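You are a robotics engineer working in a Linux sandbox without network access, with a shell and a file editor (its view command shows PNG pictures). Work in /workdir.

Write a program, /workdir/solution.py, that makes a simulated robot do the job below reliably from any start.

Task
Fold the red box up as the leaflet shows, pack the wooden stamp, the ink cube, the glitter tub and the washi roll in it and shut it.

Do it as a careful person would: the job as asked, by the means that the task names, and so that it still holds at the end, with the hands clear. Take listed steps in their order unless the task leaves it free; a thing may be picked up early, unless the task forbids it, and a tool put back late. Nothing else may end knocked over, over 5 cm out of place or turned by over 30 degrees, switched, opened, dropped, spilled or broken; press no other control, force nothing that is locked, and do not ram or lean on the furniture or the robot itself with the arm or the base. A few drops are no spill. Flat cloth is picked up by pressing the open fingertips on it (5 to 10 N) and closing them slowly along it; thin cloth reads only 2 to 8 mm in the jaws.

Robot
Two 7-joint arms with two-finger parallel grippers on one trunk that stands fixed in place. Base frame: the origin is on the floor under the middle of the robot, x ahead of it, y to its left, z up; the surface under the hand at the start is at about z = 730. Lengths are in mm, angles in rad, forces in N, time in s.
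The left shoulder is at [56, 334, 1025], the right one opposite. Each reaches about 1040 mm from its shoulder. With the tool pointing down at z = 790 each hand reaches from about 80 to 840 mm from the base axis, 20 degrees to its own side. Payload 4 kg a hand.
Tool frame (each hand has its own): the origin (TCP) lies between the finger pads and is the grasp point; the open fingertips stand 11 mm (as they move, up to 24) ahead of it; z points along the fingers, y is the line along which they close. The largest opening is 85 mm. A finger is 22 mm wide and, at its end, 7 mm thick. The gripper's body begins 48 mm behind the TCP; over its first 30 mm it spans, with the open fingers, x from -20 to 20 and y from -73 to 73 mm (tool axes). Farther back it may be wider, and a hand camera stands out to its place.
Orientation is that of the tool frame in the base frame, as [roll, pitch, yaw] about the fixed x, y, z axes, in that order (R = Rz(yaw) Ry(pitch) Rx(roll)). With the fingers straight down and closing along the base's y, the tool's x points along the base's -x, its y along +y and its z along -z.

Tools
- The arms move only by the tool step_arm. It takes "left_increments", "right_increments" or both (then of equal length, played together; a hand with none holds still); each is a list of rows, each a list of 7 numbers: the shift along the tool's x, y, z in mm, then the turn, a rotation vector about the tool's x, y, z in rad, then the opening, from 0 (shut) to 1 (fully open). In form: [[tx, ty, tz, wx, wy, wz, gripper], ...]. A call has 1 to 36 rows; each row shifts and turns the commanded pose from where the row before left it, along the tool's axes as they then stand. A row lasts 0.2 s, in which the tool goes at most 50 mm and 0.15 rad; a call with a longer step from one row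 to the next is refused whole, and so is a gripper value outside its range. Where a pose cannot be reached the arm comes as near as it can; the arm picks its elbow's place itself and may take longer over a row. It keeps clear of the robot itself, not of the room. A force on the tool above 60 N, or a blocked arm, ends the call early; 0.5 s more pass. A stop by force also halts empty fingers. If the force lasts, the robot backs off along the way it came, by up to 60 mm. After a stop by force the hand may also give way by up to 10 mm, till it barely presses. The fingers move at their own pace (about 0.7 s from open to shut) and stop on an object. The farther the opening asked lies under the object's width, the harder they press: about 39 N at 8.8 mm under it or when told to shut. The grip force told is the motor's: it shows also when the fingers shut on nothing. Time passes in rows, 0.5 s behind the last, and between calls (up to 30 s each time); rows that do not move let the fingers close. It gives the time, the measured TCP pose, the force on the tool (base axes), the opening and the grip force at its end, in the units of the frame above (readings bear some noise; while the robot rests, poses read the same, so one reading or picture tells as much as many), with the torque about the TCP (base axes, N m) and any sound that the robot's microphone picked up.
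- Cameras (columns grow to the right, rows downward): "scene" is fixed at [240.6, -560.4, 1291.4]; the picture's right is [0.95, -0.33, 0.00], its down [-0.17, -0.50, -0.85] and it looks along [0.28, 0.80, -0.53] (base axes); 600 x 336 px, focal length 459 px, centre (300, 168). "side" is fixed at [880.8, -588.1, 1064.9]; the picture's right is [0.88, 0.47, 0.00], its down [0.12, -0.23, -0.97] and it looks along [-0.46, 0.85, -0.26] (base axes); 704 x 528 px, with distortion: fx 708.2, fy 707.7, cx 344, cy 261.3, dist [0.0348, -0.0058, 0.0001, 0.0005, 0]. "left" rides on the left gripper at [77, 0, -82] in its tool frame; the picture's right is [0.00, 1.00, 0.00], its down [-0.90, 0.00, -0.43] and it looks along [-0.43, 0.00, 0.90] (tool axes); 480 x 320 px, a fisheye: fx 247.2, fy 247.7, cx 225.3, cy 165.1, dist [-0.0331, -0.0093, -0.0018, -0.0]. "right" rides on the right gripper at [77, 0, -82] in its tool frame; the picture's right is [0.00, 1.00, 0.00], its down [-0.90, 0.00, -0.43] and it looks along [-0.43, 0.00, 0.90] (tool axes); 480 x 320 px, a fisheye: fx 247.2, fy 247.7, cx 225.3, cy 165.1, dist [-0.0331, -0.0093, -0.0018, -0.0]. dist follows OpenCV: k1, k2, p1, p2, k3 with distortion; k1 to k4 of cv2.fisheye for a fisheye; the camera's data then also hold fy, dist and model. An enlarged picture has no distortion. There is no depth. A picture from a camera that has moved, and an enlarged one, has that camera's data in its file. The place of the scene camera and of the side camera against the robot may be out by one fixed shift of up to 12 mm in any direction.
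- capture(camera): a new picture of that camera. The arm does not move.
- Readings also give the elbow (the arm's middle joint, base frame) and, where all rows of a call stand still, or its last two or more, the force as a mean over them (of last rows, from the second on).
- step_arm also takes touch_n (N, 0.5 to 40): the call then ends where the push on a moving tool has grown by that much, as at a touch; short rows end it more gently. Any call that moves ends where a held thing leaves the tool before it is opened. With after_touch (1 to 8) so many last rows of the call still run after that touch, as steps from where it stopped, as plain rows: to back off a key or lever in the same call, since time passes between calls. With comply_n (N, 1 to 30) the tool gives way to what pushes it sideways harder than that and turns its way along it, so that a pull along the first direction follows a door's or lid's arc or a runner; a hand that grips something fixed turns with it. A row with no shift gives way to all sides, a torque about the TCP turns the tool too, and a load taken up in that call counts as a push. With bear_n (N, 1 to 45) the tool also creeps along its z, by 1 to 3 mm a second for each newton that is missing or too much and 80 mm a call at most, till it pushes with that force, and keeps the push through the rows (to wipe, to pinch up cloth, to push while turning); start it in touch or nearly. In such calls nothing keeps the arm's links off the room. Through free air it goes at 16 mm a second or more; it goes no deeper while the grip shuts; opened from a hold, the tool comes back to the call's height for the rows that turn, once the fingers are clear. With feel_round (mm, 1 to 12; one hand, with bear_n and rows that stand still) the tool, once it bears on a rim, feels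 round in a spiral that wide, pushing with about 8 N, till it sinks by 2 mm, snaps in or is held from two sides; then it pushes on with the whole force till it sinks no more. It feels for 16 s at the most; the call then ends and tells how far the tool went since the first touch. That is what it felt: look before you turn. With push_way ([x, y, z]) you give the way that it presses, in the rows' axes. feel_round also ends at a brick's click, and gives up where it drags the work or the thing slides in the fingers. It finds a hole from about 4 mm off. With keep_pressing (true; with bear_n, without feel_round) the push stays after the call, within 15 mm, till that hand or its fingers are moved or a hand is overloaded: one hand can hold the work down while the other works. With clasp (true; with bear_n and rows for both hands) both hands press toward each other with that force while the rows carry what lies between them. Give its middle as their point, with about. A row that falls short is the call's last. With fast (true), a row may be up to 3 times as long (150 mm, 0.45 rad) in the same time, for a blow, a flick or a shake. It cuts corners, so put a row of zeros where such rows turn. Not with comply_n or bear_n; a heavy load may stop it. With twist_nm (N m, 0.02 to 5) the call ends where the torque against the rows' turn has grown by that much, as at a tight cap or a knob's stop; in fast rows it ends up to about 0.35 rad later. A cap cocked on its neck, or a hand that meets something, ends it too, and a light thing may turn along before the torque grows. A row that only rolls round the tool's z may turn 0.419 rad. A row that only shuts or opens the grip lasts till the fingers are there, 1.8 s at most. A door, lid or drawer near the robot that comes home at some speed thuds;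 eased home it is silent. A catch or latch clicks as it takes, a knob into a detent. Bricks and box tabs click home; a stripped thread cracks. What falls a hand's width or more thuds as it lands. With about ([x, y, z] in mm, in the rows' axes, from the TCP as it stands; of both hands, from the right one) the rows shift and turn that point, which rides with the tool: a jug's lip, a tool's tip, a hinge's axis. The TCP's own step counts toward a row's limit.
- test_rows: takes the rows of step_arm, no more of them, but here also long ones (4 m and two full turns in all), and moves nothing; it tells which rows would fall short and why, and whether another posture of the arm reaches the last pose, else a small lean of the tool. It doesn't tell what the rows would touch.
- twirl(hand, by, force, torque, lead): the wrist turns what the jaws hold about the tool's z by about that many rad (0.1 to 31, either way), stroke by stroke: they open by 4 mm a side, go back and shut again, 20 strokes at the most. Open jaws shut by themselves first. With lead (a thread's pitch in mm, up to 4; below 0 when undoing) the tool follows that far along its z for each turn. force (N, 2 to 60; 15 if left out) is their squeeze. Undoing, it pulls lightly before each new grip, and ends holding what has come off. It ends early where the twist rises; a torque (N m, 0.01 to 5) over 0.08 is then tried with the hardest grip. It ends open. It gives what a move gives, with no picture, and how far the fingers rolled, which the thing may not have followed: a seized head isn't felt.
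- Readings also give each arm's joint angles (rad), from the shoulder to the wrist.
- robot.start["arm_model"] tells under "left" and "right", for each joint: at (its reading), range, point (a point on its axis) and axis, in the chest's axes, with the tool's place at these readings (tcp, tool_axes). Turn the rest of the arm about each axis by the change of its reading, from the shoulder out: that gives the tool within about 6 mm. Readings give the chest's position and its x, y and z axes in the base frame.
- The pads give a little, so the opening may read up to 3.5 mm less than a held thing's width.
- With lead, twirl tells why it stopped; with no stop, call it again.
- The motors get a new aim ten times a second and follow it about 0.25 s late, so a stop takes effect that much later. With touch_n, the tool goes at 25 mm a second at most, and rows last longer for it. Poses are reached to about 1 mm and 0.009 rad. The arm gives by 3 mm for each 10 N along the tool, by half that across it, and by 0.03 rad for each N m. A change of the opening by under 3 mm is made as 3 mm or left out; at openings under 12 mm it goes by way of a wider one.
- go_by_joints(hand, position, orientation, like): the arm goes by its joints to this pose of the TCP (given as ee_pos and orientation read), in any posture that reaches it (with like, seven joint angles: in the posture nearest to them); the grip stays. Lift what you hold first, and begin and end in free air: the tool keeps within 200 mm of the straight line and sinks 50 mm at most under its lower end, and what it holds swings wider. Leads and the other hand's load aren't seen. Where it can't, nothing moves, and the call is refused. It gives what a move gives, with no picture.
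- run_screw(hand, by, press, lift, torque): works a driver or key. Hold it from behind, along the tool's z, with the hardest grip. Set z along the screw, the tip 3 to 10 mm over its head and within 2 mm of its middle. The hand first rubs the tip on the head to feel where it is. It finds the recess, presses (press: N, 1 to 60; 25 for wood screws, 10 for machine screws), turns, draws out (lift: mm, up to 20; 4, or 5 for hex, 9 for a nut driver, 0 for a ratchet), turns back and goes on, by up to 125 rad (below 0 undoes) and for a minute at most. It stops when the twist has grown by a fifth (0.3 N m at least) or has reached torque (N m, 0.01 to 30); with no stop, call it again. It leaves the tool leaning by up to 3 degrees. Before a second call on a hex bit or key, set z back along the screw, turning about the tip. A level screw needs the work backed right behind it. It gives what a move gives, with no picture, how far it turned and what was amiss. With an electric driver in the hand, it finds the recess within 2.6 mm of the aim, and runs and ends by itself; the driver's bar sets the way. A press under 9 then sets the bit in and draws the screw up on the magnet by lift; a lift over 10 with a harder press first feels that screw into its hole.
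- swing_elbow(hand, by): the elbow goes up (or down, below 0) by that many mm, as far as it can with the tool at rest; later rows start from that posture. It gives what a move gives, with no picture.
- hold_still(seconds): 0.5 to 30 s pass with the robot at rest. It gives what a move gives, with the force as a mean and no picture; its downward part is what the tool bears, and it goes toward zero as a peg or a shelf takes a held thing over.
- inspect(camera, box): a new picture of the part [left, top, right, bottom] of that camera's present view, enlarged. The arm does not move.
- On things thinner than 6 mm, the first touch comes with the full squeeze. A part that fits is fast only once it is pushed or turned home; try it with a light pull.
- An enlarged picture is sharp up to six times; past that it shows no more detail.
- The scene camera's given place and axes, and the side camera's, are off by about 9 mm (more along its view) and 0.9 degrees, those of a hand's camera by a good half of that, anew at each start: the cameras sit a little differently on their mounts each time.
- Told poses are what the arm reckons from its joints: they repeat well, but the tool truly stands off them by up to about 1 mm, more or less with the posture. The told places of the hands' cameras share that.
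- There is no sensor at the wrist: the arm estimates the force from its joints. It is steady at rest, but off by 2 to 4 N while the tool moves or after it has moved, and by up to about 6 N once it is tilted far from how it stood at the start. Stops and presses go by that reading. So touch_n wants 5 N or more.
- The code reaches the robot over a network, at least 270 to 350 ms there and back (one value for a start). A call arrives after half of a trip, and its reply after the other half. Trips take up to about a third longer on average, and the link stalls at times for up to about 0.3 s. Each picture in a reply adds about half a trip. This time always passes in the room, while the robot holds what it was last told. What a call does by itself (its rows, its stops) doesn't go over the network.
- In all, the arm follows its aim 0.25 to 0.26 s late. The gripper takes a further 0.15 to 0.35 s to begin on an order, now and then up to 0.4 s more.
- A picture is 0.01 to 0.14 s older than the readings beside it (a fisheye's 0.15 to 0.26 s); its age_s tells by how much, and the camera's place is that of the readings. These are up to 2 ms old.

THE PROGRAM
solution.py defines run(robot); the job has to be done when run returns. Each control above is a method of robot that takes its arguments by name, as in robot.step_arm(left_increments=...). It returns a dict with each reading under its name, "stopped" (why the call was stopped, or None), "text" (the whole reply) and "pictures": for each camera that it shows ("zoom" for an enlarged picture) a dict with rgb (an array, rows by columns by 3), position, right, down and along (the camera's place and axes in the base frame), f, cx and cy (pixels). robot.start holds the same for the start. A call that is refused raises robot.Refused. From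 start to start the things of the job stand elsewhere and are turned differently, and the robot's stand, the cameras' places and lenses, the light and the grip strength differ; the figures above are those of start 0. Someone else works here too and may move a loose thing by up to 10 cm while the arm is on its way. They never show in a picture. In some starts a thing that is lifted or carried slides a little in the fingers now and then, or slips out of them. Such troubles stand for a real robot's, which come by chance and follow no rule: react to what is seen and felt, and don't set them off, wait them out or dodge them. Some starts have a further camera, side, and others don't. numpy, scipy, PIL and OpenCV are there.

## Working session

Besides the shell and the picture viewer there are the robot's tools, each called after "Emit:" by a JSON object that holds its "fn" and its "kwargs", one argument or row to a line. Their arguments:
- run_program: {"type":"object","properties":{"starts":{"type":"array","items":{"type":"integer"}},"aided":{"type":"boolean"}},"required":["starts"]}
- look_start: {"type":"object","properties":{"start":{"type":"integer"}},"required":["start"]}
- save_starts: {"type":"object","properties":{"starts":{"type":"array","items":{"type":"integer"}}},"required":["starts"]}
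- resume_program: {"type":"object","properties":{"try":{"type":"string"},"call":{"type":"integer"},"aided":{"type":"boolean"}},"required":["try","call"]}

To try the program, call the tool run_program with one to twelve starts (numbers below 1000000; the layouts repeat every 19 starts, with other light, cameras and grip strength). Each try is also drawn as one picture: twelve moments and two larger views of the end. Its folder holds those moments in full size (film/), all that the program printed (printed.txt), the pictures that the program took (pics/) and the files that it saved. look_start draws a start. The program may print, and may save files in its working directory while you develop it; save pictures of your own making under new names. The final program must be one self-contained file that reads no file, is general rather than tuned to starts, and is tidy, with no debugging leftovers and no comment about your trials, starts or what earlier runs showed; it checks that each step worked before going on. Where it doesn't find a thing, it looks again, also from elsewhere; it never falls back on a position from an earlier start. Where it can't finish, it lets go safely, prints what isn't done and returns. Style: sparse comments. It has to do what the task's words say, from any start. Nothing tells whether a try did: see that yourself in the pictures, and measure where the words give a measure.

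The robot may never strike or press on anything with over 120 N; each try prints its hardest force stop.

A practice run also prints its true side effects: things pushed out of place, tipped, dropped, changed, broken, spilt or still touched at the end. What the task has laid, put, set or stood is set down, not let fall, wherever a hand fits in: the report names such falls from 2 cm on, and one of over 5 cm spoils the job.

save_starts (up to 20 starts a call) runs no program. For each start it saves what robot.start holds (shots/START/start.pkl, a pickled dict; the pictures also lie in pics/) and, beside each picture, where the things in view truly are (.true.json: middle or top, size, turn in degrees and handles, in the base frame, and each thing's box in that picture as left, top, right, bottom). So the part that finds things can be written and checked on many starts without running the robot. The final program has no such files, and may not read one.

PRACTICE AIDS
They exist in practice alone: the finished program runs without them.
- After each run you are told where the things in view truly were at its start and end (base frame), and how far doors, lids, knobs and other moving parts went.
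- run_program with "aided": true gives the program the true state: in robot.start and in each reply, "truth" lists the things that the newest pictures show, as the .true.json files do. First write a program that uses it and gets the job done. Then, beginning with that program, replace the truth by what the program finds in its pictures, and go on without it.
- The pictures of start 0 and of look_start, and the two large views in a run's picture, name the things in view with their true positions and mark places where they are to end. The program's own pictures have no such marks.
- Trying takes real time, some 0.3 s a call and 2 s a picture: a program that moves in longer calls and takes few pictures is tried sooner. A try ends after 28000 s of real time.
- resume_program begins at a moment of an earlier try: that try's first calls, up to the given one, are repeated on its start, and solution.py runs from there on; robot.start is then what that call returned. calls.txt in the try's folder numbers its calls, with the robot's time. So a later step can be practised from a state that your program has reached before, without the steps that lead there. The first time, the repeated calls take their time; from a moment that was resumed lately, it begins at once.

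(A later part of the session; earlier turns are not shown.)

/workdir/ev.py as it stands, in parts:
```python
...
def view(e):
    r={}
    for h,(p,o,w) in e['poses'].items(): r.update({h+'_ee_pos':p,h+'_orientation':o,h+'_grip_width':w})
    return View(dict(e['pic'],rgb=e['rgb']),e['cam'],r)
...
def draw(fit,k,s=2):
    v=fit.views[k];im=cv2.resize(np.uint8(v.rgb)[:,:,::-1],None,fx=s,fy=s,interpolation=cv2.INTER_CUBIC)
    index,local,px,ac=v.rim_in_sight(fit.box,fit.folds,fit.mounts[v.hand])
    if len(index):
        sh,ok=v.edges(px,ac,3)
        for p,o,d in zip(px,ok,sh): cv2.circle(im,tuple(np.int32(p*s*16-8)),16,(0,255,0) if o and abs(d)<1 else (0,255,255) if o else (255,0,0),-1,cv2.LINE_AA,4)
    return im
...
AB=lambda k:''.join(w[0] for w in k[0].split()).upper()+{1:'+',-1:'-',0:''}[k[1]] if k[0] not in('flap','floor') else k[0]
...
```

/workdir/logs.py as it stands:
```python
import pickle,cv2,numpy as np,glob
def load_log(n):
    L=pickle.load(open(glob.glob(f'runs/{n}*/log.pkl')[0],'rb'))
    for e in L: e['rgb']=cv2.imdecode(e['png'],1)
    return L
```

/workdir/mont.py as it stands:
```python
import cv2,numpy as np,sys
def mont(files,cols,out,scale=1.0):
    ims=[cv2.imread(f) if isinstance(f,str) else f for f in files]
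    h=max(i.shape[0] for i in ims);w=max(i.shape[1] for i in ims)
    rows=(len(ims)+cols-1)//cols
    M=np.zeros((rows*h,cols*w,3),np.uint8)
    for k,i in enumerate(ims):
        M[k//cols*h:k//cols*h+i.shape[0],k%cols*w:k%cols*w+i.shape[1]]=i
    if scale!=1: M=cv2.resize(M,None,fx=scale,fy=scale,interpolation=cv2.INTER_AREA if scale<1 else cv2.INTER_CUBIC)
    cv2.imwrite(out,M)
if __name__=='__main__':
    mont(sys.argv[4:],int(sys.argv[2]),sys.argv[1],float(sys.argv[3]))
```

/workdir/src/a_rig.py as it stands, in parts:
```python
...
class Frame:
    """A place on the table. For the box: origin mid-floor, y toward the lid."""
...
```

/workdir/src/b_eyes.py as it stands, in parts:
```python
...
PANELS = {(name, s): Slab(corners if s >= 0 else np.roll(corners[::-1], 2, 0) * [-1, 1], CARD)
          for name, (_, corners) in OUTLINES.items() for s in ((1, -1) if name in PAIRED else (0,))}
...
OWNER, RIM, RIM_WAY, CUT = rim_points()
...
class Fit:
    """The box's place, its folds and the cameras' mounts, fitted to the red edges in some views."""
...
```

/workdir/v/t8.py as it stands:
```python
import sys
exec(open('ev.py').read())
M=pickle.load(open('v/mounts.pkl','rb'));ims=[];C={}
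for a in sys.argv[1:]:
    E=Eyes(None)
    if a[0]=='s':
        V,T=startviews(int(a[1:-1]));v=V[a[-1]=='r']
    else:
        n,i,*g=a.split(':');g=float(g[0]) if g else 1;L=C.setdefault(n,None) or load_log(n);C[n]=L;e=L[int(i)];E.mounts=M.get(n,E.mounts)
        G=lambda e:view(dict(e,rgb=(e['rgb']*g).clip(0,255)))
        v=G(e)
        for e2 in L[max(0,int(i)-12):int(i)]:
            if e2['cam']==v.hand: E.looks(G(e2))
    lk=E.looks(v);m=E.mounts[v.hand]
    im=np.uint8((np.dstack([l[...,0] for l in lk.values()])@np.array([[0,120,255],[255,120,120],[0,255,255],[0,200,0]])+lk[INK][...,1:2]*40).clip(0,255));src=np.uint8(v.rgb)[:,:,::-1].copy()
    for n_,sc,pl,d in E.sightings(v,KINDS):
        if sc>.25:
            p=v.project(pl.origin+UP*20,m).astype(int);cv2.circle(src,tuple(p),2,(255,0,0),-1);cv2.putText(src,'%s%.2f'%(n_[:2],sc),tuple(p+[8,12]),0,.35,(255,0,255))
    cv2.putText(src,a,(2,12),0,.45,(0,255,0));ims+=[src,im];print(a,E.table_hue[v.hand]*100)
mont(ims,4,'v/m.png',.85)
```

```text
truly, at the end (base frame, mm): red box middle [490.0, -46.0, 731.0], turned -180.0 degrees; wooden stamp middle [458.0, -82.0, 743.0], turned -180.0 degrees; red box inside top [490.0, -48.0, 733.0], turned -180.0 degrees; ink cube middle [524.0, -78.0, 742.0], turned -180.0 degrees; glitter tub middle [523.0, -20.0, 744.0], turned -163.0 degrees; washi roll middle [457.0, -19.0, 743.0], turned 148.0 degrees; red box wall top middle [490.0, 23.0, 780.0], turned to 88.6 degrees (shut 90.0, open 0.0); red box left back ear middle [545.0, -114.0, 756.0], turned to 89.4 degrees (shut 90.0, open 0.0); red box back wall middle [490.0, -119.0, 756.0], turned to 87.4 degrees (shut 90.0, open 0.0); red box front wall middle [489.0, 26.0, 756.0], turned to 89.4 degrees (shut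 90.0, open 0.0); red box lid flap middle [490.0, 14.0, 760.0], turned to 86.8 degrees (shut 90.0, open 0.0); red box inner wall middle [490.0, 19.0, 756.0], turned to 90.5 degrees (shut 90.0, open 0.0); red box left front ear middle [542.0, 23.0, 756.0], turned to 89.6 degrees (shut 90.0, open 0.0); red box right front ear middle [437.0, 22.0, 756.0], turned to 89.6 degrees (shut 90.0, open 0.0); red box lid middle [490.0, -53.0, 779.0], turned to 92.8 degrees (shut 90.0, open 0.0); red box right back ear middle [436.0, -115.0, 756.0], turned to 89.4 degrees (shut 90.0, open 0.0)
truly, parts that move: red box lid turns from 90 (shut) to 0 (open) degrees: -0 at the start, -0 to 92.9 on the way, 92.8 at the end; red box back wall turns from 90 (shut) to 0 (open) degrees: -0 at the start, -0.4 to 90.5 on the way, 87.4 at the end; red box right lid wing turns from 90 (shut) to 0 (open) degrees: 0 at the start, 0 to 153 on the way, 90.9 at the end; red box right back ear turns from 90 (shut) to 0 (open) degrees: 0 at the start, -10 to 150.3 on the way, 89.4 at the end; red box lid flap turns from 90 (shut) to 0 (open) degrees: 0 at the start, 0 to 125.3 on the way, 86.8 at the end; red box left lid wing turns from 90 (shut) to 0 (open) degrees: 0 at the start, 0 to 152.4 on the way, 90.6 at the end; red box inner wall turns from 90 (shut) to 0 (open) degrees: 0 at the start, 0 to 130 on the way, 90.5 at the end; red box left back ear turns from 90 (shut) to 0 (open) degrees: 0 at the start, -12.1 to 148.4 on the way, 89.4 at the end

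== find_all t=0 <5 box(480,3,173) sup0.96/1281> 
== prepare t=26 | park wooden stamp right [636,-191,730] [661,-325,730] | gripped woo r 22.9 0.0 36 36.0 18.1 | down 36.0 [0,0,9] | drag r 272.0 90.0 [476,-45,180] <12 box(472,-45,181)> <20 sup0.94/1644> 
== fold_sides t=176 | pry -5.6 7.8 S+=83 <26 S+~82 box(481,-48,180)> | pry -1.2 9.4 S-=83 <30 S-~84> 
== fold_ears t=260 S+=79 BE+=89 <36 BE+~90> S-=80 BE-=88 <38 BE-~89> FE+=87 <44 FE+~88> FE-=88 <46 FE-~87> 
== fold_front t=371 | pry -3.2 11.0 IW=71 <50 WT~22 IW~52> | pinch 22.4 [-46,-64,38] 0 !heard: click, click / stopped in row 7 (left hand): the held thing left the tool; the comm | lock 9.2 2 WT=89 IW=90 FW=89 S+=89 S-=89 FE+=90 <52 FW~88> 
== fold_back t=469 <56 sup0.75/164> <58 BW~40 floor~40> 
== fold_lid t=523 BW=41 | pry -0.8 5.9 W+=91 <62 W+~92 box(490,-49,181)> | pry -2.0 7.3 W-=91 <66 W-~91> | pry 0.1 10.1 flap=74 <70 flap~73> <72 sup0.73/145> <74 sup0.72/170> 
== pack t=659 | gripped woo r 45.7 0.0 36 36.0 18.2 | down 36.0 [0,0,8] | gripped ink l 57.3 0.0 34 34.0 18.3 | down 34.0 [1,0,9] | gripped was l 45 0.0 42 40.4 13.2 !stopped in row 13 (left hand): the force on the tool changed by as much as was asked; the  | down 40.4 [0,0,9] | gripped gli l 45 0.0 40 40.0 17.5 | down 40.0 [0,0,9] 
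== shut_lid t=838 flap=92 L=84 BW=86 <106 BW~84 flap~90 L~86> flap=87 L=93 <108 BW~87 L~93 flap~86> The box is folded, packed and shut.

end t=944

start 35: the program ran to its end; ended at 948 s after 399 calls; force stops 0; side effects: none; picture: runs/050_start35/film.png
truly, at the start (base frame, mm): red box middle [404.0, -9.0, 732.0], turned -148.0 degrees; wooden stamp middle [660.0, -216.0, 740.0], turned 91.0 degrees; red box inside top [405.0, -10.0, 733.0], turned -148.0 degrees; ink cube middle [570.0, 104.0, 739.0], turned -55.0 degrees; glitter tub middle [454.0, 322.0, 741.0], turned 67.0 degrees; washi roll middle [649.0, -29.0, 740.0], turned 97.0 degrees; red box left front ear middle [442.0, 129.0, 732.0], turned to -0.0 degrees (shut 90.0, open 0.0); red box right lid wing middle [422.0, -220.0, 731.0], turned to 0.0 degrees (shut 90.0, open 0.0); red box right back ear middle [364.0, -145.0, 732.0], turned to -0.0 degrees (shut 90.0, open 0.0); red box lid middle [502.0, -167.0, 731.0], turned to 0.1 degrees (shut 90.0, open 0.0); red box left side middle [494.0, 47.0, 732.0], turned to -0.0 degrees (shut 90.0, open 0.0); red box inner wall middle [325.0, 119.0, 732.0], turned to 0.0 degrees (shut 90.0, open 0.0); red box back wall middle [454.0, -90.0, 732.0], turned to -0.1 degrees (shut 90.0, open 0.0); red box wall top middle [339.0, 96.0, 732.0], turned to 0.0 degrees (shut 90.0, open 0.0); red box front wall middle [353.0, 72.0, 732.0], turned to -0.0 degrees (shut 90.0, open 0.0); red box lid flap middle [547.0, -240.0, 731.0], turned to -0.0 degrees (shut 90.0, open 0.0)
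truly, at the end (base frame, mm): red box middle [472.0, -44.0, 731.0], turned -180.0 degrees; wooden stamp middle [440.0, -76.0, 743.0], turned 0.0 degrees; red box inside top [472.0, -46.0, 733.0], turned -180.0 degrees; ink cube middle [438.0, -16.0, 742.0], turned 1.0 degrees; glitter tub middle [504.0, -17.0, 744.0], turned 114.0 degrees; washi roll middle [505.0, -75.0, 743.0], turned 173.0 degrees; red box wall top middle [471.0, 25.0, 779.0], turned to 93.0 degrees (shut 90.0, open 0.0); red box left back ear middle [527.0, -112.0, 756.0], turned to 89.4 degrees (shut 90.0, open 0.0); red box back wall middle [472.0, -117.0, 756.0], turned to 87.5 degrees (shut 90.0, open 0.0); red box front wall middle [471.0, 28.0, 756.0], turned to 89.4 degrees (shut 90.0, open 0.0); red box inner wall middle [471.0, 21.0, 755.0], turned to 86.1 degrees (shut 90.0, open 0.0); red box lid flap middle [471.0, 16.0, 756.0], turned to 85.7 degrees (shut 90.0, open 0.0); red box right front ear middle [419.0, 24.0, 756.0], turned to 89.6 degrees (shut 90.0, open 0.0); red box left front ear middle [524.0, 25.0, 756.0], turned to 89.6 degrees (shut 90.0, open 0.0); red box lid middle [472.0, -51.0, 778.0], turned to 94.0 degrees (shut 90.0, open 0.0); red box right back ear middle [418.0, -113.0, 756.0], turned to 89.4 degrees (shut 90.0, open 0.0)
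truly, parts that move: red box left front ear turns from 90 (shut) to 0 (open) degrees: -0 at the start, -11.7 to 147.1 on the way, 89.6 at the end; red box right lid wing turns from 90 (shut) to 0 (open) degrees: 0 at the start, 0 to 152.2 on the way, 90.6 at the end; red box right back ear turns from 90 (shut) to 0 (open) degrees: -0 at the start, -10.9 to 151.2 on the way, 89.4 at the end; red box lid turns from 90 (shut) to 0 (open) degrees: 0.1 at the start, 0 to 94 on the way, 94 at the end; red box left side turns from 90 (shut) to 0 (open) degrees: -0 at the start, -0 to 140.1 on the way, 89.6 at the end; red box inner wall turns from 90 (shut) to 0 (open) degrees: 0 at the start, 0 to 132.3 on the way, 86.1 at the end; red box back wall turns from 90 (shut) to 0 (open) degrees: -0.1 at the start, -0.7 to 90.9 on the way, 87.5 at the end; red box wall top turns from 90 (shut) to 0 (open) degrees: 0 at the start, -0.1 to 95 on the way, 93 at the end

== find_all t=0 <5 box(403,-7,211) sup0.98/1192> 
== prepare t=26 | park washi roll left [649,-27,730] [660,20,730] | gripped was l 45 0.8 42 40.3 9.4 | down 40.3 [-1,-1,8] | park ink cube left [569,103,730] [615,155,730] | gripped ink l 60.2 0.0 34 34.0 17.5 | down 34.0 [0,0,8] | drag l -147.0 90.0 [460,-45,180] <15 box(454,-40,180)> <23 sup0.97/1720> 
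== fold_sides t=201 | pry -5.6 8.1 S+=83 <29 S+~83 box(462,-43,179)> | pry -1.1 9.2 S-=83 <33 S-~83 sup0.75/218> 
== fold_ears t=283 S+=80 BE+=90 <39 BE+~90> S-=80 BE-=89 <41 BE-~91> FE+=88 <47 FE+~88> FE-=87 <49 FE-~88> 
== fold_front t=390 | pry -3.5 11.0 IW=72 <53 WT~21 IW~55> | pinch 21.5 [-46,-61,28] 0 !heard: click, click / stopped in row 7 (left hand): the held thing left the tool; the comm | lock 9.6 2 WT=93 FE-=90 FW=89 IW=86 S+=90 S-=90 <55 FW~87> 
== fold_back t=483 <61 BW~43 floor~43> 
== fold_lid t=535 BW=42 | pry 0.2 6.5 W+=91 <65 W+~91 box(471,-43,181)> | pry -1.1 8.3 W-=93 <69 W-~92> | pry 1.9 10.2 flap=73 <73 flap~73> 
== pack t=670 | gripped woo r 11.3 0.0 36 35.9 18.2 !stopped in row 13 (right hand): the force on the tool changed by as much as was asked; the | down 35.9 [0,0,9] | gripped was l 45 0.0 42 40.3 9.5 | down 40.3 [0,0,9] | gripped ink l 62.8 0.0 34 34.0 17.5 | down 34.0 [0,0,8] | gripped gli l 45 0.0 40 39.6 18.2 | down 39.6 [0,0,8] 
== shut_lid t=843 flap=92 L=84 BW=87 <109 BW~86 flap~72 L~85> flap=86 L=94 <111 BW~86 L~93 flap~86> The box is folded, packed and shut.

end t=948
```

```bash
cd /workdir && export PYTHONPATH=.:$PYTHONPATH && cat > v/t13.py <<'EOF'
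import sys
exec(open('ev.py').read())
n,i,key=sys.argv[1],int(sys.argv[2]),eval(sys.argv[3]);L=load_log(n);es=L[i-1:i+1];e=es[0];V=[view(e) for e in es];ims=[]
loose={k:4 for k,a in e['folds'].items() if a>3};loose[key]=10
for a in eval(sys.argv[4]):
    f=Fit(V,Frame(*e['box']),{**e['folds'],key:a},e['mounts'],loose);k=list(PANELS).index(key)
    print(a,'->%.1f'%f.folds[key],'merit',f.merit,'own',(OWNER[f.found]==k).sum(),(OWNER[f.sought]==k).sum(),len(f.found),len(f.sought),{AB(k):round(float(v)) for k,v in f.folds.items() if v})
    if len(ims)<4: ims+=[draw(f,k,2) for k in range(2)]
mont(ims,2,'v/m.png',.85)
EOF
python v/t13.py 050_start26 35 "('back ear',-1)" "(87,67,45,25,6)"
```

```text
87 ->90.8 merit 221 own 7 22 242 263 {'S+': 79, 'S-': 80, 'BE+': 92, 'BE-': 91}
67 ->67.0 merit 229 own 0 0 235 241 {'S+': 79, 'S-': 80, 'BE+': 92, 'BE-': 67}
45 ->44.4 merit 210 own 1 17 232 254 {'S+': 79, 'S-': 80, 'BE+': 92, 'BE-': 44}
25 ->26.6 merit 206 own 1 16 227 248 {'S+': 79, 'S-': 80, 'BE+': 92, 'BE-': 27}
6 ->6.0 merit 205 own 0 13 224 243 {'S+': 79, 'S-': 80, 'BE+': 92, 'BE-': 6}
```

View /workdir/v/m.png

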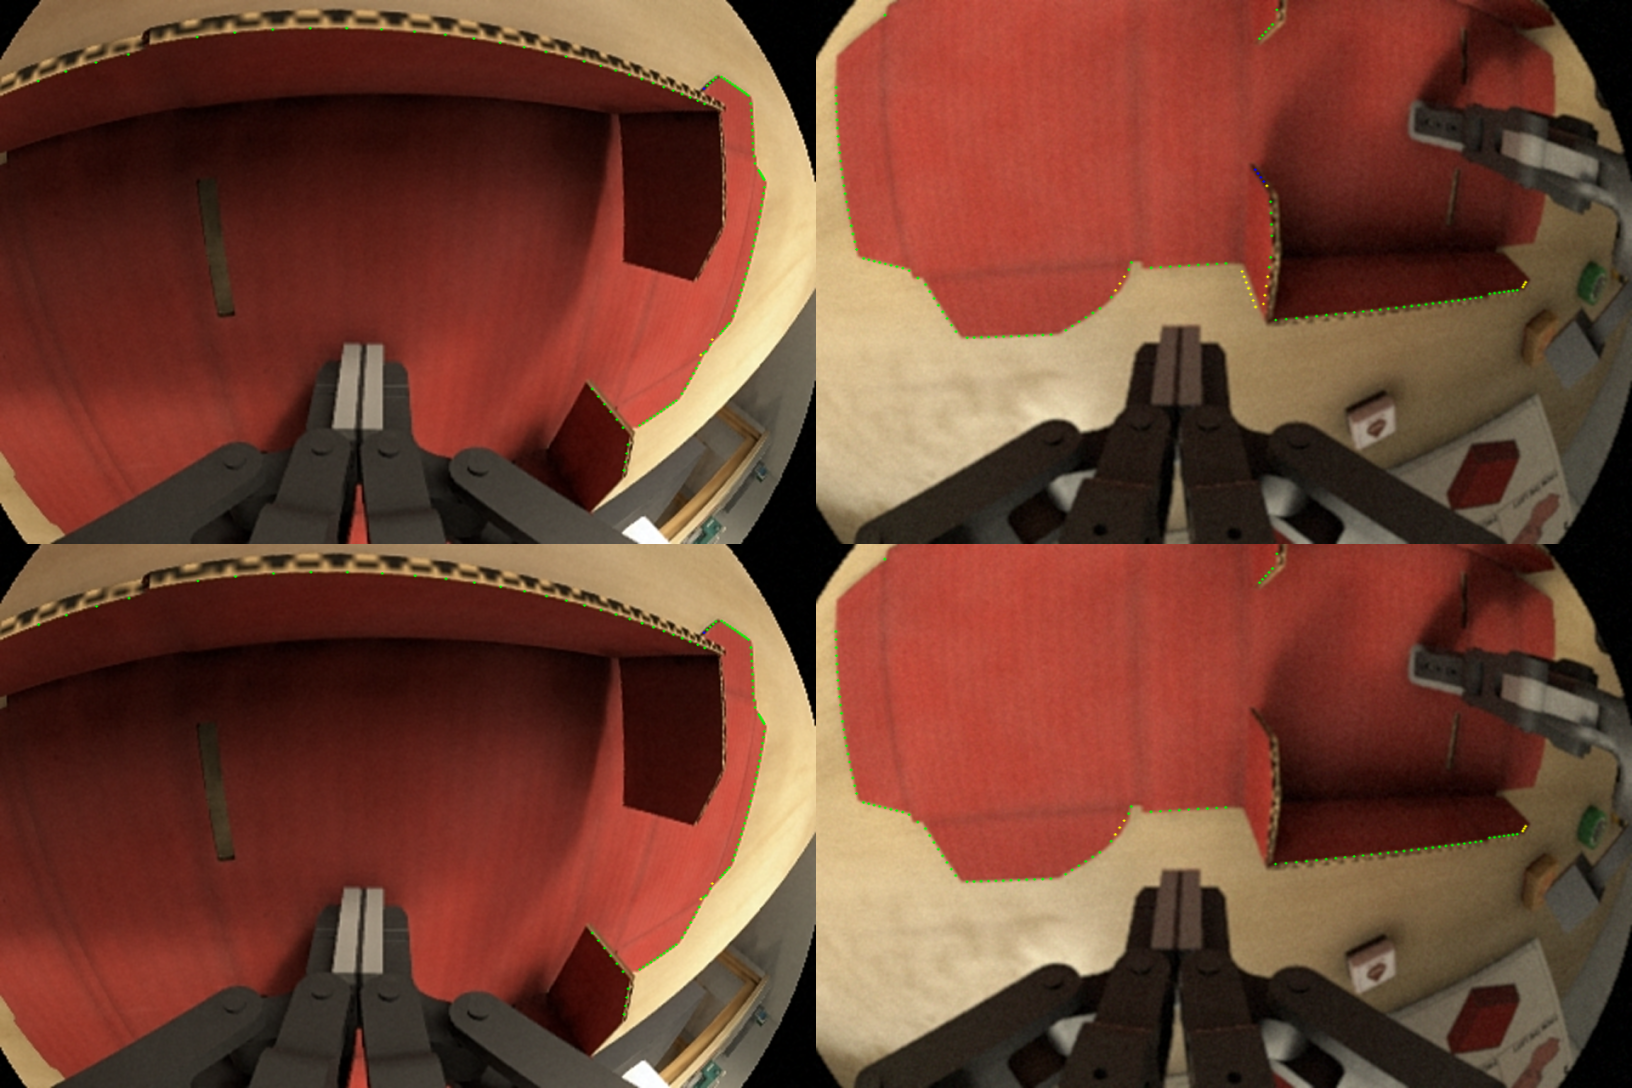

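```bash
cd /workdir && export PYTHONPATH=.:$PYTHONPATH && sed -i "s/E.mounts=M.get(n,E.mounts)/E.mounts=M.get(n) or L[-1]['mounts']/" v/t8.py && head -c 900 runs/050_start20/printed.txt; echo; python v/t8.py 050_start20:1 050_start20:3 050_start20:22 050_start20:23 050_start27:9 050_start27:10 050_start29:91 050_start29:92
```

```text
== find_all t=0 <5 box(525,109,158) sup0.97/1340> 
== prepare t=25 | drag r 272.0 90.0 [500,-45,180] <9 box(480,-49,183)> <11 wo-ERR462 wo-moved463> | park wooden stamp left [297,-48,730] [430,200,730] <15 wo-moved461> <17 wo-ERR461 wo-moved460> | park wooden stamp left [298,-47,730] [430,200,730] | gripped woo l 9.6 0.0 46 15.1 0.0 <21 wo-moved461> <23 wo-ERR463 wo-moved463> | park wooden stamp left [296,-48,730] [430,200,730] | gripped woo l 9.9 0.0 46 15.1 0.0 <27 wo-moved463> <29 wo-ERR464 wo-moved464> | park wooden stamp left [295,-48,730] [430,200,730] | gripped woo l 10.0 0.0 46 14.8 0.2 <33 wo-moved464> <35 wo-ERR464 wo-moved464> | park wooden stamp left [295,-49,730] [430,200,730] | gripped woo l 10.0 0.0 46 15.7 0.0 <39 wo-moved464> <41 wo-ERR464 wo-moved464> | park wooden stamp left [295,-48,730] [430,200,730] | gripped woo l 10.0 0.0 46 14.8 0.1 <45 wo-moved463> <47 wo-ERR46
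050_start20:1 [  8.9 -21.2   0.    0. ]
050_start20:3 [  8.5 -20.1   0.    0. ]
050_start20:22 [ 22. -29.   0.   0.]
050_start20:23 [  9.1 -21.4   0.    0. ]
050_start27:9 [ 16.9 -31.5   0.    0. ]
050_start27:10 [ 13.7 -25.2   0.    0. ]
050_start29:91 [ 20.8 -30.3   0.    0. ]
050_start29:92 [ 20.9 -30.7   0.    0. ]
```

View /workdir/v/m.png

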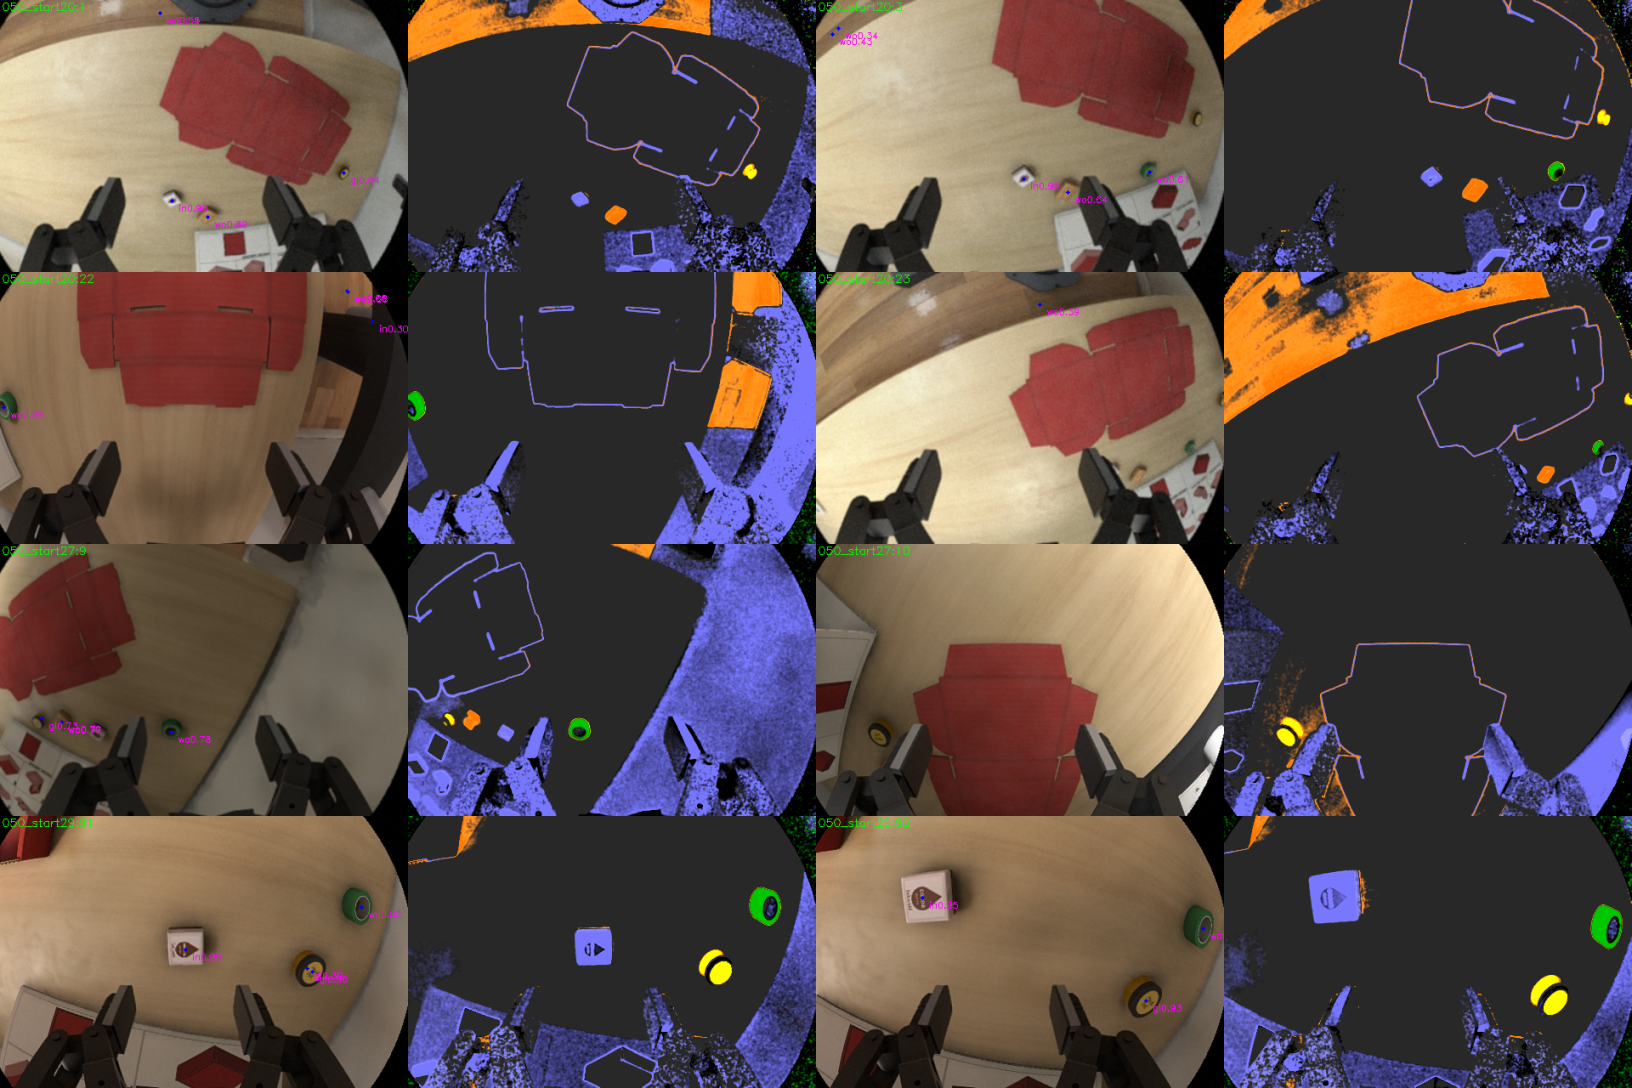

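```bash
cd /workdir && export PYTHONPATH=.:$PYTHONPATH && python v/t13.py 050_start29 75 "('wing',-1)" "(91,)" && cp v/m.png v/m1.png && python v/t13.py 050_start29 79 "('flap',0)" "(72,)" && python -c "
from mont import mont
mont(['v/m1.png','v/m.png'],1,'v/m.png')
from logs import load_log
import numpy as np
np.set_printoptions(precision=1,suppress=True)
for s in (20,23,26,27,29,31,32,35):
    L=load_log(f'050_start{s}');print(s,L[7]['mounts'],L[-1]['mounts'])
"
```

```text
91 ->97.0 merit 63 own 18 55 119 175 {'floor': 39, 'FW': 90, 'WT': 90, 'IW': 90, 'BW': 39, 'S+': 90, 'S-': 89, 'FE+': 90, 'FE-': 90, 'BE+': 92, 'BE-': 89, 'W+': 94, 'W-': 97}
72 ->72.7 merit 93 own 55 55 103 113 {'floor': 41, 'FW': 90, 'WT': 90, 'IW': 90, 'BW': 42, 'flap': 73, 'S+': 90, 'S-': 89, 'FE+': 90, 'FE-': 90, 'BE+': 92, 'BE-': 89, 'W+': 94, 'W-': 93}
20 {'left': array([-0.6,  4.2,  3.2, -0.3,  0.1, -0.6]), 'right': array([-2.4,  0.6, -3.9,  0.1,  0.5,  0.2])} {'left': array([-1.5,  5.2,  3.8, -0.1,  0.2, -0.8]), 'right': array([-2.9,  1.2, -4.4,  0.2,  0.6,  0.1])}
23 {'left': array([-0.9,  1.6,  9.2,  0.3, -0.1, -0.1]), 'right': array([-0.7, -4.1, -1.8,  0.1, -0.3,  0.3])} {'left': array([-0.6,  4.5,  8.2,  0.7, -0.3,  0.1]), 'right': array([-0. , -1.5, -2.6,  0.5, -0.5,  0.4])}
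26 {'left': array([ 5.3, -1.1,  0.4,  0.3, -0.2, -0.1]), 'right': array([ 5.5,  0.7, -2. , -0.4,  0. ,  0.3])} {'left': array([ 7.3, -2.1,  0.2,  0.1, -0.4, -0.1]), 'right': array([ 6.5,  3.5, -1.3,  0. , -0.1,  0.3])}
27 {'left': array([-7.4,  0.7, -5.9,  0.2,  0.5, -0.2]), 'right': array([ 1.7, -2. ,  3. , -0.2,  0.4, -0.3])} {'left': array([-7.3,  0.2, -6.5,  0.1,  0.5, -0.3]), 'right': array([ 2.3,  0. ,  3.2,  0.2,  0.4, -0.4])}
29 {'left': array([ 1.7, -2.4, -2.1, -0.5,  0.6,  0.1]), 'right': array([ 0.5, -0.3, -3.4,  0. , -0.2, -0.3])} {'left': array([ 4. ,  0.7, -2.4, -0.3,  0.5, -0.3]), 'right': array([-0.9, -2. , -3.6, -0.3,  0.2, -0.6])}
31 {'left': array([ 2.6, -2. ,  7.6, -0.4,  0.1, -0.7]), 'right': array([ 2.8,  1.3, -7.7, -0.7, -0.6,  0.6])} {'left': array([ 3.1, -3.2,  7.2, -0.5,  0. , -0.9]), 'right': array([ 2.5,  1.1, -8.1, -0.7, -0.5,  0.4])}
32 {'left': array([ -5.5,  -4.3, -10.6,   0.7,  -0.3,  -0.4]), 'right': array([ 5.7,  0.6, -2.6, -0.6,  0.2, -0.3])} {'left': array([ -3.6,  -2.1, -10.1,   0.9,  -0.4,  -0.3]), 'right': array([ 6.2,  1.6, -2.5, -0.4,  0.1, -0.2])}
35 {'left': array([  2.9,  -1.7, -10.5,   0.1,  -0.4,  -0.1]), 'right': array([ 1.8,  0.3, -6.1, -0.5,  0. , -0.5])} {'left': array([  1.8,  -1.5, -12.3,   0.1,  -0.4,  -0.1]), 'right': array([ 1.6,  2.7, -5.8, -0.1,  0. , -0.4])}
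```

View /workdir/v/m.png

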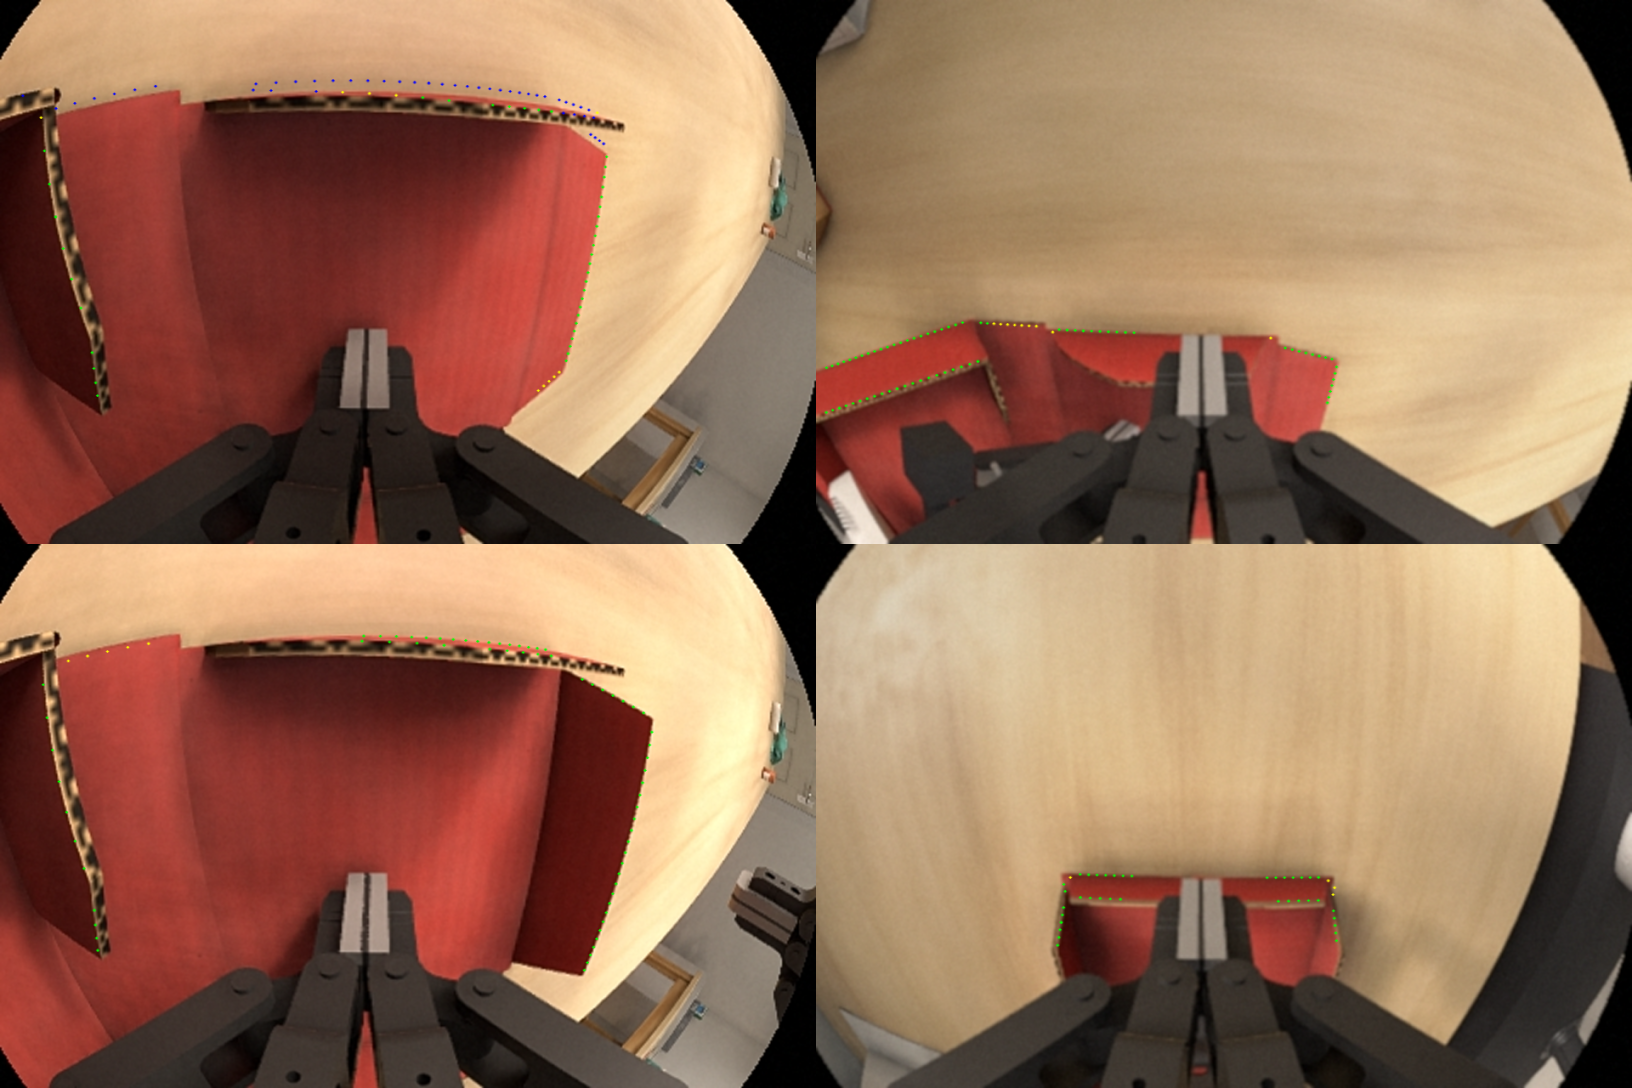

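```bash
cd /workdir && ls && wc -l src/*.py && cat src/a_rig.py
```

```text
arm.py
cam.py
dry.py
ev.py
exp
lib.py
logs.py
mk.sh
mock.py
mont.py
old
pics
post.py
pp.sh
runs
shots
show.py
solution.py
src
start0
v
  247 src/a_rig.py
  395 src/b_eyes.py
   29 src/b_stub.py
  725 src/c_job.py
   69 src/d_dev.py
 1465 total
"""Folds the red mailer box, packs the four things in it and shuts it."""
import itertools
import re

import cv2
import numpy as np
from scipy.spatial.transform import Rotation as Rot

TABLE = 730.0
CARD = 2.6
UP = np.array([0.0, 0.0, 1.0])
HANDS = ('left', 'right')
SIDE = {'left': 1, 'right': -1}


class Trouble(Exception):
    pass


def vec(*v):
    return np.array(v, float).ravel()


def sin(a):
    return np.sin(np.radians(a))


def cos(a):
    return np.cos(np.radians(a))


def unit(v):
    return vec(v) / np.linalg.norm(v)


def wrap(a, period=360):
    return (a + period / 2) % period - period / 2


def aim(z, x):
    z = unit(z)
    y = unit(np.cross(z, x))
    return Rot.from_matrix(np.c_[np.cross(y, z), y, z])


class Frame:
    """A place on the table. For the box: origin mid-floor, y toward the lid."""

    def __init__(self, x, y, yaw):
        self.x, self.y, self.yaw = x, y, yaw
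        self.origin = vec(x, y, TABLE)
        self.axes = Rot.from_euler('z', yaw, degrees=True).as_matrix()

    def at(self, *v):
        return self.origin + self.way(*v)

    def way(self, *v):
        return self.axes @ vec(*v)

    def local(self, p):
        return (p - self.origin) @ self.axes

    def tool(self, camera, x=0, y=0):
        """Fingers down and leaning by x, y degrees; the camera on the side given."""
        return aim(self.way(-sin(x) / cos(x), -sin(y) / cos(y), -1), self.way(*camera, 0))


# ---------------------------------------------------------------- arms

def tip_ahead(opening):
    return np.sqrt(57.15 ** 2 - (opening / 2 - 6.3) ** 2) - 33.35


def tcp_of(tip, turn, opening):
    return tip - turn.apply([0, 0, tip_ahead(opening)])


def tip_drop(turn):
    """How far the lowest corner of the shut fingers lies under their middle."""
    m = turn.as_matrix()
    return 11 * abs(m[2, 0]) + 7.5 * abs(m[2, 1])


def clearance(tip, turn, opening, points, load=11):
    """Room between the points and a hand, with all that it sweeps on its way in."""
    x, y, z = turn.inv().apply(points - tip).T
    ahead = np.interp(-z, [44, 46, 78, 80], [load, 20, 20, 40])
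    aside = np.interp(-z, [0, 44, 46, 75], [*(opening / 2 + vec(8, 13, 33)), 75])
    camera = np.max([abs(x - 50) - 52, abs(y) - 18, z + 98], axis=0)
    return np.minimum(np.maximum(abs(x) - ahead, abs(y) - aside), camera).min()


def stretch(hand, p):
    return np.hypot(p[0] - 56, p[1] - SIDE[hand] * 334)


def inward(hand, p):
    return np.degrees(np.arctan2(334 - SIDE[hand] * p[1], p[0] - 56))


def heading(hand, p, twist):
    """Bearing of the camera, turned inward by twist from facing its own shoulder."""
    return 180 + SIDE[hand] * (twist - inward(hand, p))


def twist_of(hand, p, bearing):
    return (SIDE[hand] * (bearing - 180) + inward(hand, p)) % 360


def upright(bearing, lean=0):
    """Fingers down, the camera toward the bearing, the hand leaning that way."""
    way = vec(cos(bearing), sin(bearing), 0)
    return aim(-UP * cos(lean) - way * sin(lean), way)


class Rig:
    """Moves the hands through poses: (middle of the fingertips, rotation, opening)."""

    def __init__(self, robot):
        self.robot, self.reply = robot, robot.start
        self.goal = {h: self.pose(h, np.clip(self.width(h), 0, 85)) for h in HANDS}
        self.laden = False
        self.clicks = 0

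    def pose(self, hand, opening):
        turn = Rot.from_euler('xyz', self.reply[hand + '_orientation'])
        return vec(self.reply[hand + '_ee_pos']) + turn.apply([0, 0, tip_ahead(opening)]), turn, opening

    def tip(self, hand):
        return self.pose(hand, self.goal[hand][2])[0]

    def give(self, hand):
        return self.tip(hand) - self.goal[hand][0]

    def width(self, hand):
        return self.reply[hand + '_grip_width']

    def holds(self, hand):
        return self.width(hand) > self.goal[hand][2] + 1.5

    def call(self, name, **args):
        self.reply = getattr(self.robot, name)(**args)
        self.clicks += sum(line.count('click') for line in self.reply['text'].splitlines() if 'heard' in line)
        return self.reply['stopped']

    @staticmethod
    def subdivide(pose, path, step):
        poses = []
        for end in path:
            spin = (pose[1].inv() * end[1]).as_rotvec()
            n = int(max(np.linalg.norm(tcp_of(*end) - tcp_of(*pose)) / step, np.linalg.norm(spin) / 0.13)) + 1
            poses += [(pose[0] + (end[0] - pose[0]) * t, pose[1] * Rot.from_rotvec(spin * t),
                       pose[2] + (end[2] - pose[2]) * t) for t in np.arange(1, n + 1) / n]
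            pose = end
        return poses

    @staticmethod
    def row(a, b):
        back = a[1].inv()
        return [*map(float, back.apply(tcp_of(*b) - tcp_of(*a))), *map(float, (back * b[1]).as_rotvec()),
                float(np.clip(b[2] / 85, 0, 1))]

    def move(self, paths, step=40, **guard):
        """Returns False where a guarded move touched something or the load was lost."""
        todo = {h: self.subdivide(self.goal[h], path, step) for h, path in paths.items()}
        while any(todo.values()):
            n, rows = min(36, max(map(len, todo.values()))), {}
            for h, poses in todo.items():
                run = [self.goal[h]] + poses[:n]
                run += run[-1:] * (n + 1 - len(run))
                rows[h + '_increments'] = [self.row(a, b) for a, b in zip(run, run[1:])]
                self.goal[h] = run[-1]
            why = self.call('step_arm', **rows, **guard)
            short = 'out of reach' in self.reply['text']
            if not why and not short:
                todo = {h: poses[n:] for h, poses in todo.items()}
                continue
            found = re.search(r'row (\d+)', why or '') or re.search(r'in row (\d+)', self.reply['text'])
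            done = int(found[1]) - 1 if found else n - 1
            rest = {h: todo.get(h, [])[done:] or [self.goal[h]] for h in HANDS}
            for h in HANDS if why else paths:
                self.goal[h] = self.pose(h, rest[h][0][2])
            lost = 'left the tool' in (why or '')
            if lost and not self.laden:
                # Letting go of card that was only pressed on is told as a loss, too.
                todo = {h: self.subdivide(self.goal[h], rest[h][:1], 10) + rest[h][1:] for h in HANDS}
            elif lost or (why and guard):
                return False
            else:
                raise Trouble(why or 'a pose was out of reach')
        return True

    def go(self, hand, tip, turn=None, opening=None, **how):
        _, old_turn, old_opening = self.goal[hand]
        pose = tip, old_turn if turn is None else turn, old_opening if opening is None else opening
        return self.move({hand: [pose]}, **how)

    def by(self, hand, shift, **how):
        return self.go(hand, self.goal[hand][0] + shift, **how)

    def grip(self, hand, opening):
        tip, turn, old = self.goal[hand]
        return self.go(hand, tip + turn.apply([0, 0, tip_ahead(opening) - tip_ahead(old)]), opening=opening)

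    def wait(self, seconds):
        self.call('hold_still', seconds=seconds)

    def swing(self, hand, tip, turn, posture):
        opening = self.goal[hand][2]
        why = self.call('go_by_joints', hand=hand, position=[*map(float, tcp_of(tip, turn, opening))],
                        orientation=[*map(float, turn.as_euler('xyz'))], like=[*map(float, posture)])
        self.goal[hand] = self.pose(hand, opening) if why else (tip, turn, opening)
        if why:
            raise Trouble(why)

    def station(self, hand, tip, twist):
        """Fingers down, elbow up, in the arm's own upright plane."""
        posture = [np.radians(inward(hand, tip)), 0.5, 0, 1.6, 0, 1.05, 3.1 - np.radians(twist)]
        self.swing(hand, tip, upright(heading(hand, tip, twist)), posture)

    def carry(self, hand, stops, twists, lean):
        """Through the stops, the wrist turning between the twists without crossing its limit."""
        opening, tips = self.goal[hand][2], [self.goal[hand][0], *stops]
        ends = np.r_[0, np.cumsum(np.linalg.norm(np.diff(tips, axis=0), axis=1) + 1)]
        path = []
        for s in np.union1d(ends[1:], np.linspace(0, ends[-1], 5)[1:-1]):
            tip = vec([np.interp(s, ends, c) for c in np.transpose(tips)])
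            twist = np.interp(s, [0, ends[-2] or ends[-1]], twists)
            path.append((tip, upright(heading(hand, tip, twist), lean), opening))
        return self.move({hand: path}, step=25)

    def rise(self, hand, height):
        if self.goal[hand][0][2] < TABLE + height - 1:
            self.go(hand, vec(*self.goal[hand][0][:2], TABLE + height))

    def press(self, hand, spot, turn, depth):
        floor = spot + UP * (CARD + tip_drop(turn))
        self.go(hand, floor + UP * 6, turn, 0)
        self.go(hand, floor - UP * depth, step=7)

    def ease(self, hand, rise=0):
        tip, (_, turn, opening) = self.tip(hand), self.goal[hand]
        self.move({hand: [(tip + UP * 4, turn, opening), (tip + UP * 15, turn, opening)]}, step=10)
        if rise:
            self.by(hand, UP * rise)
```

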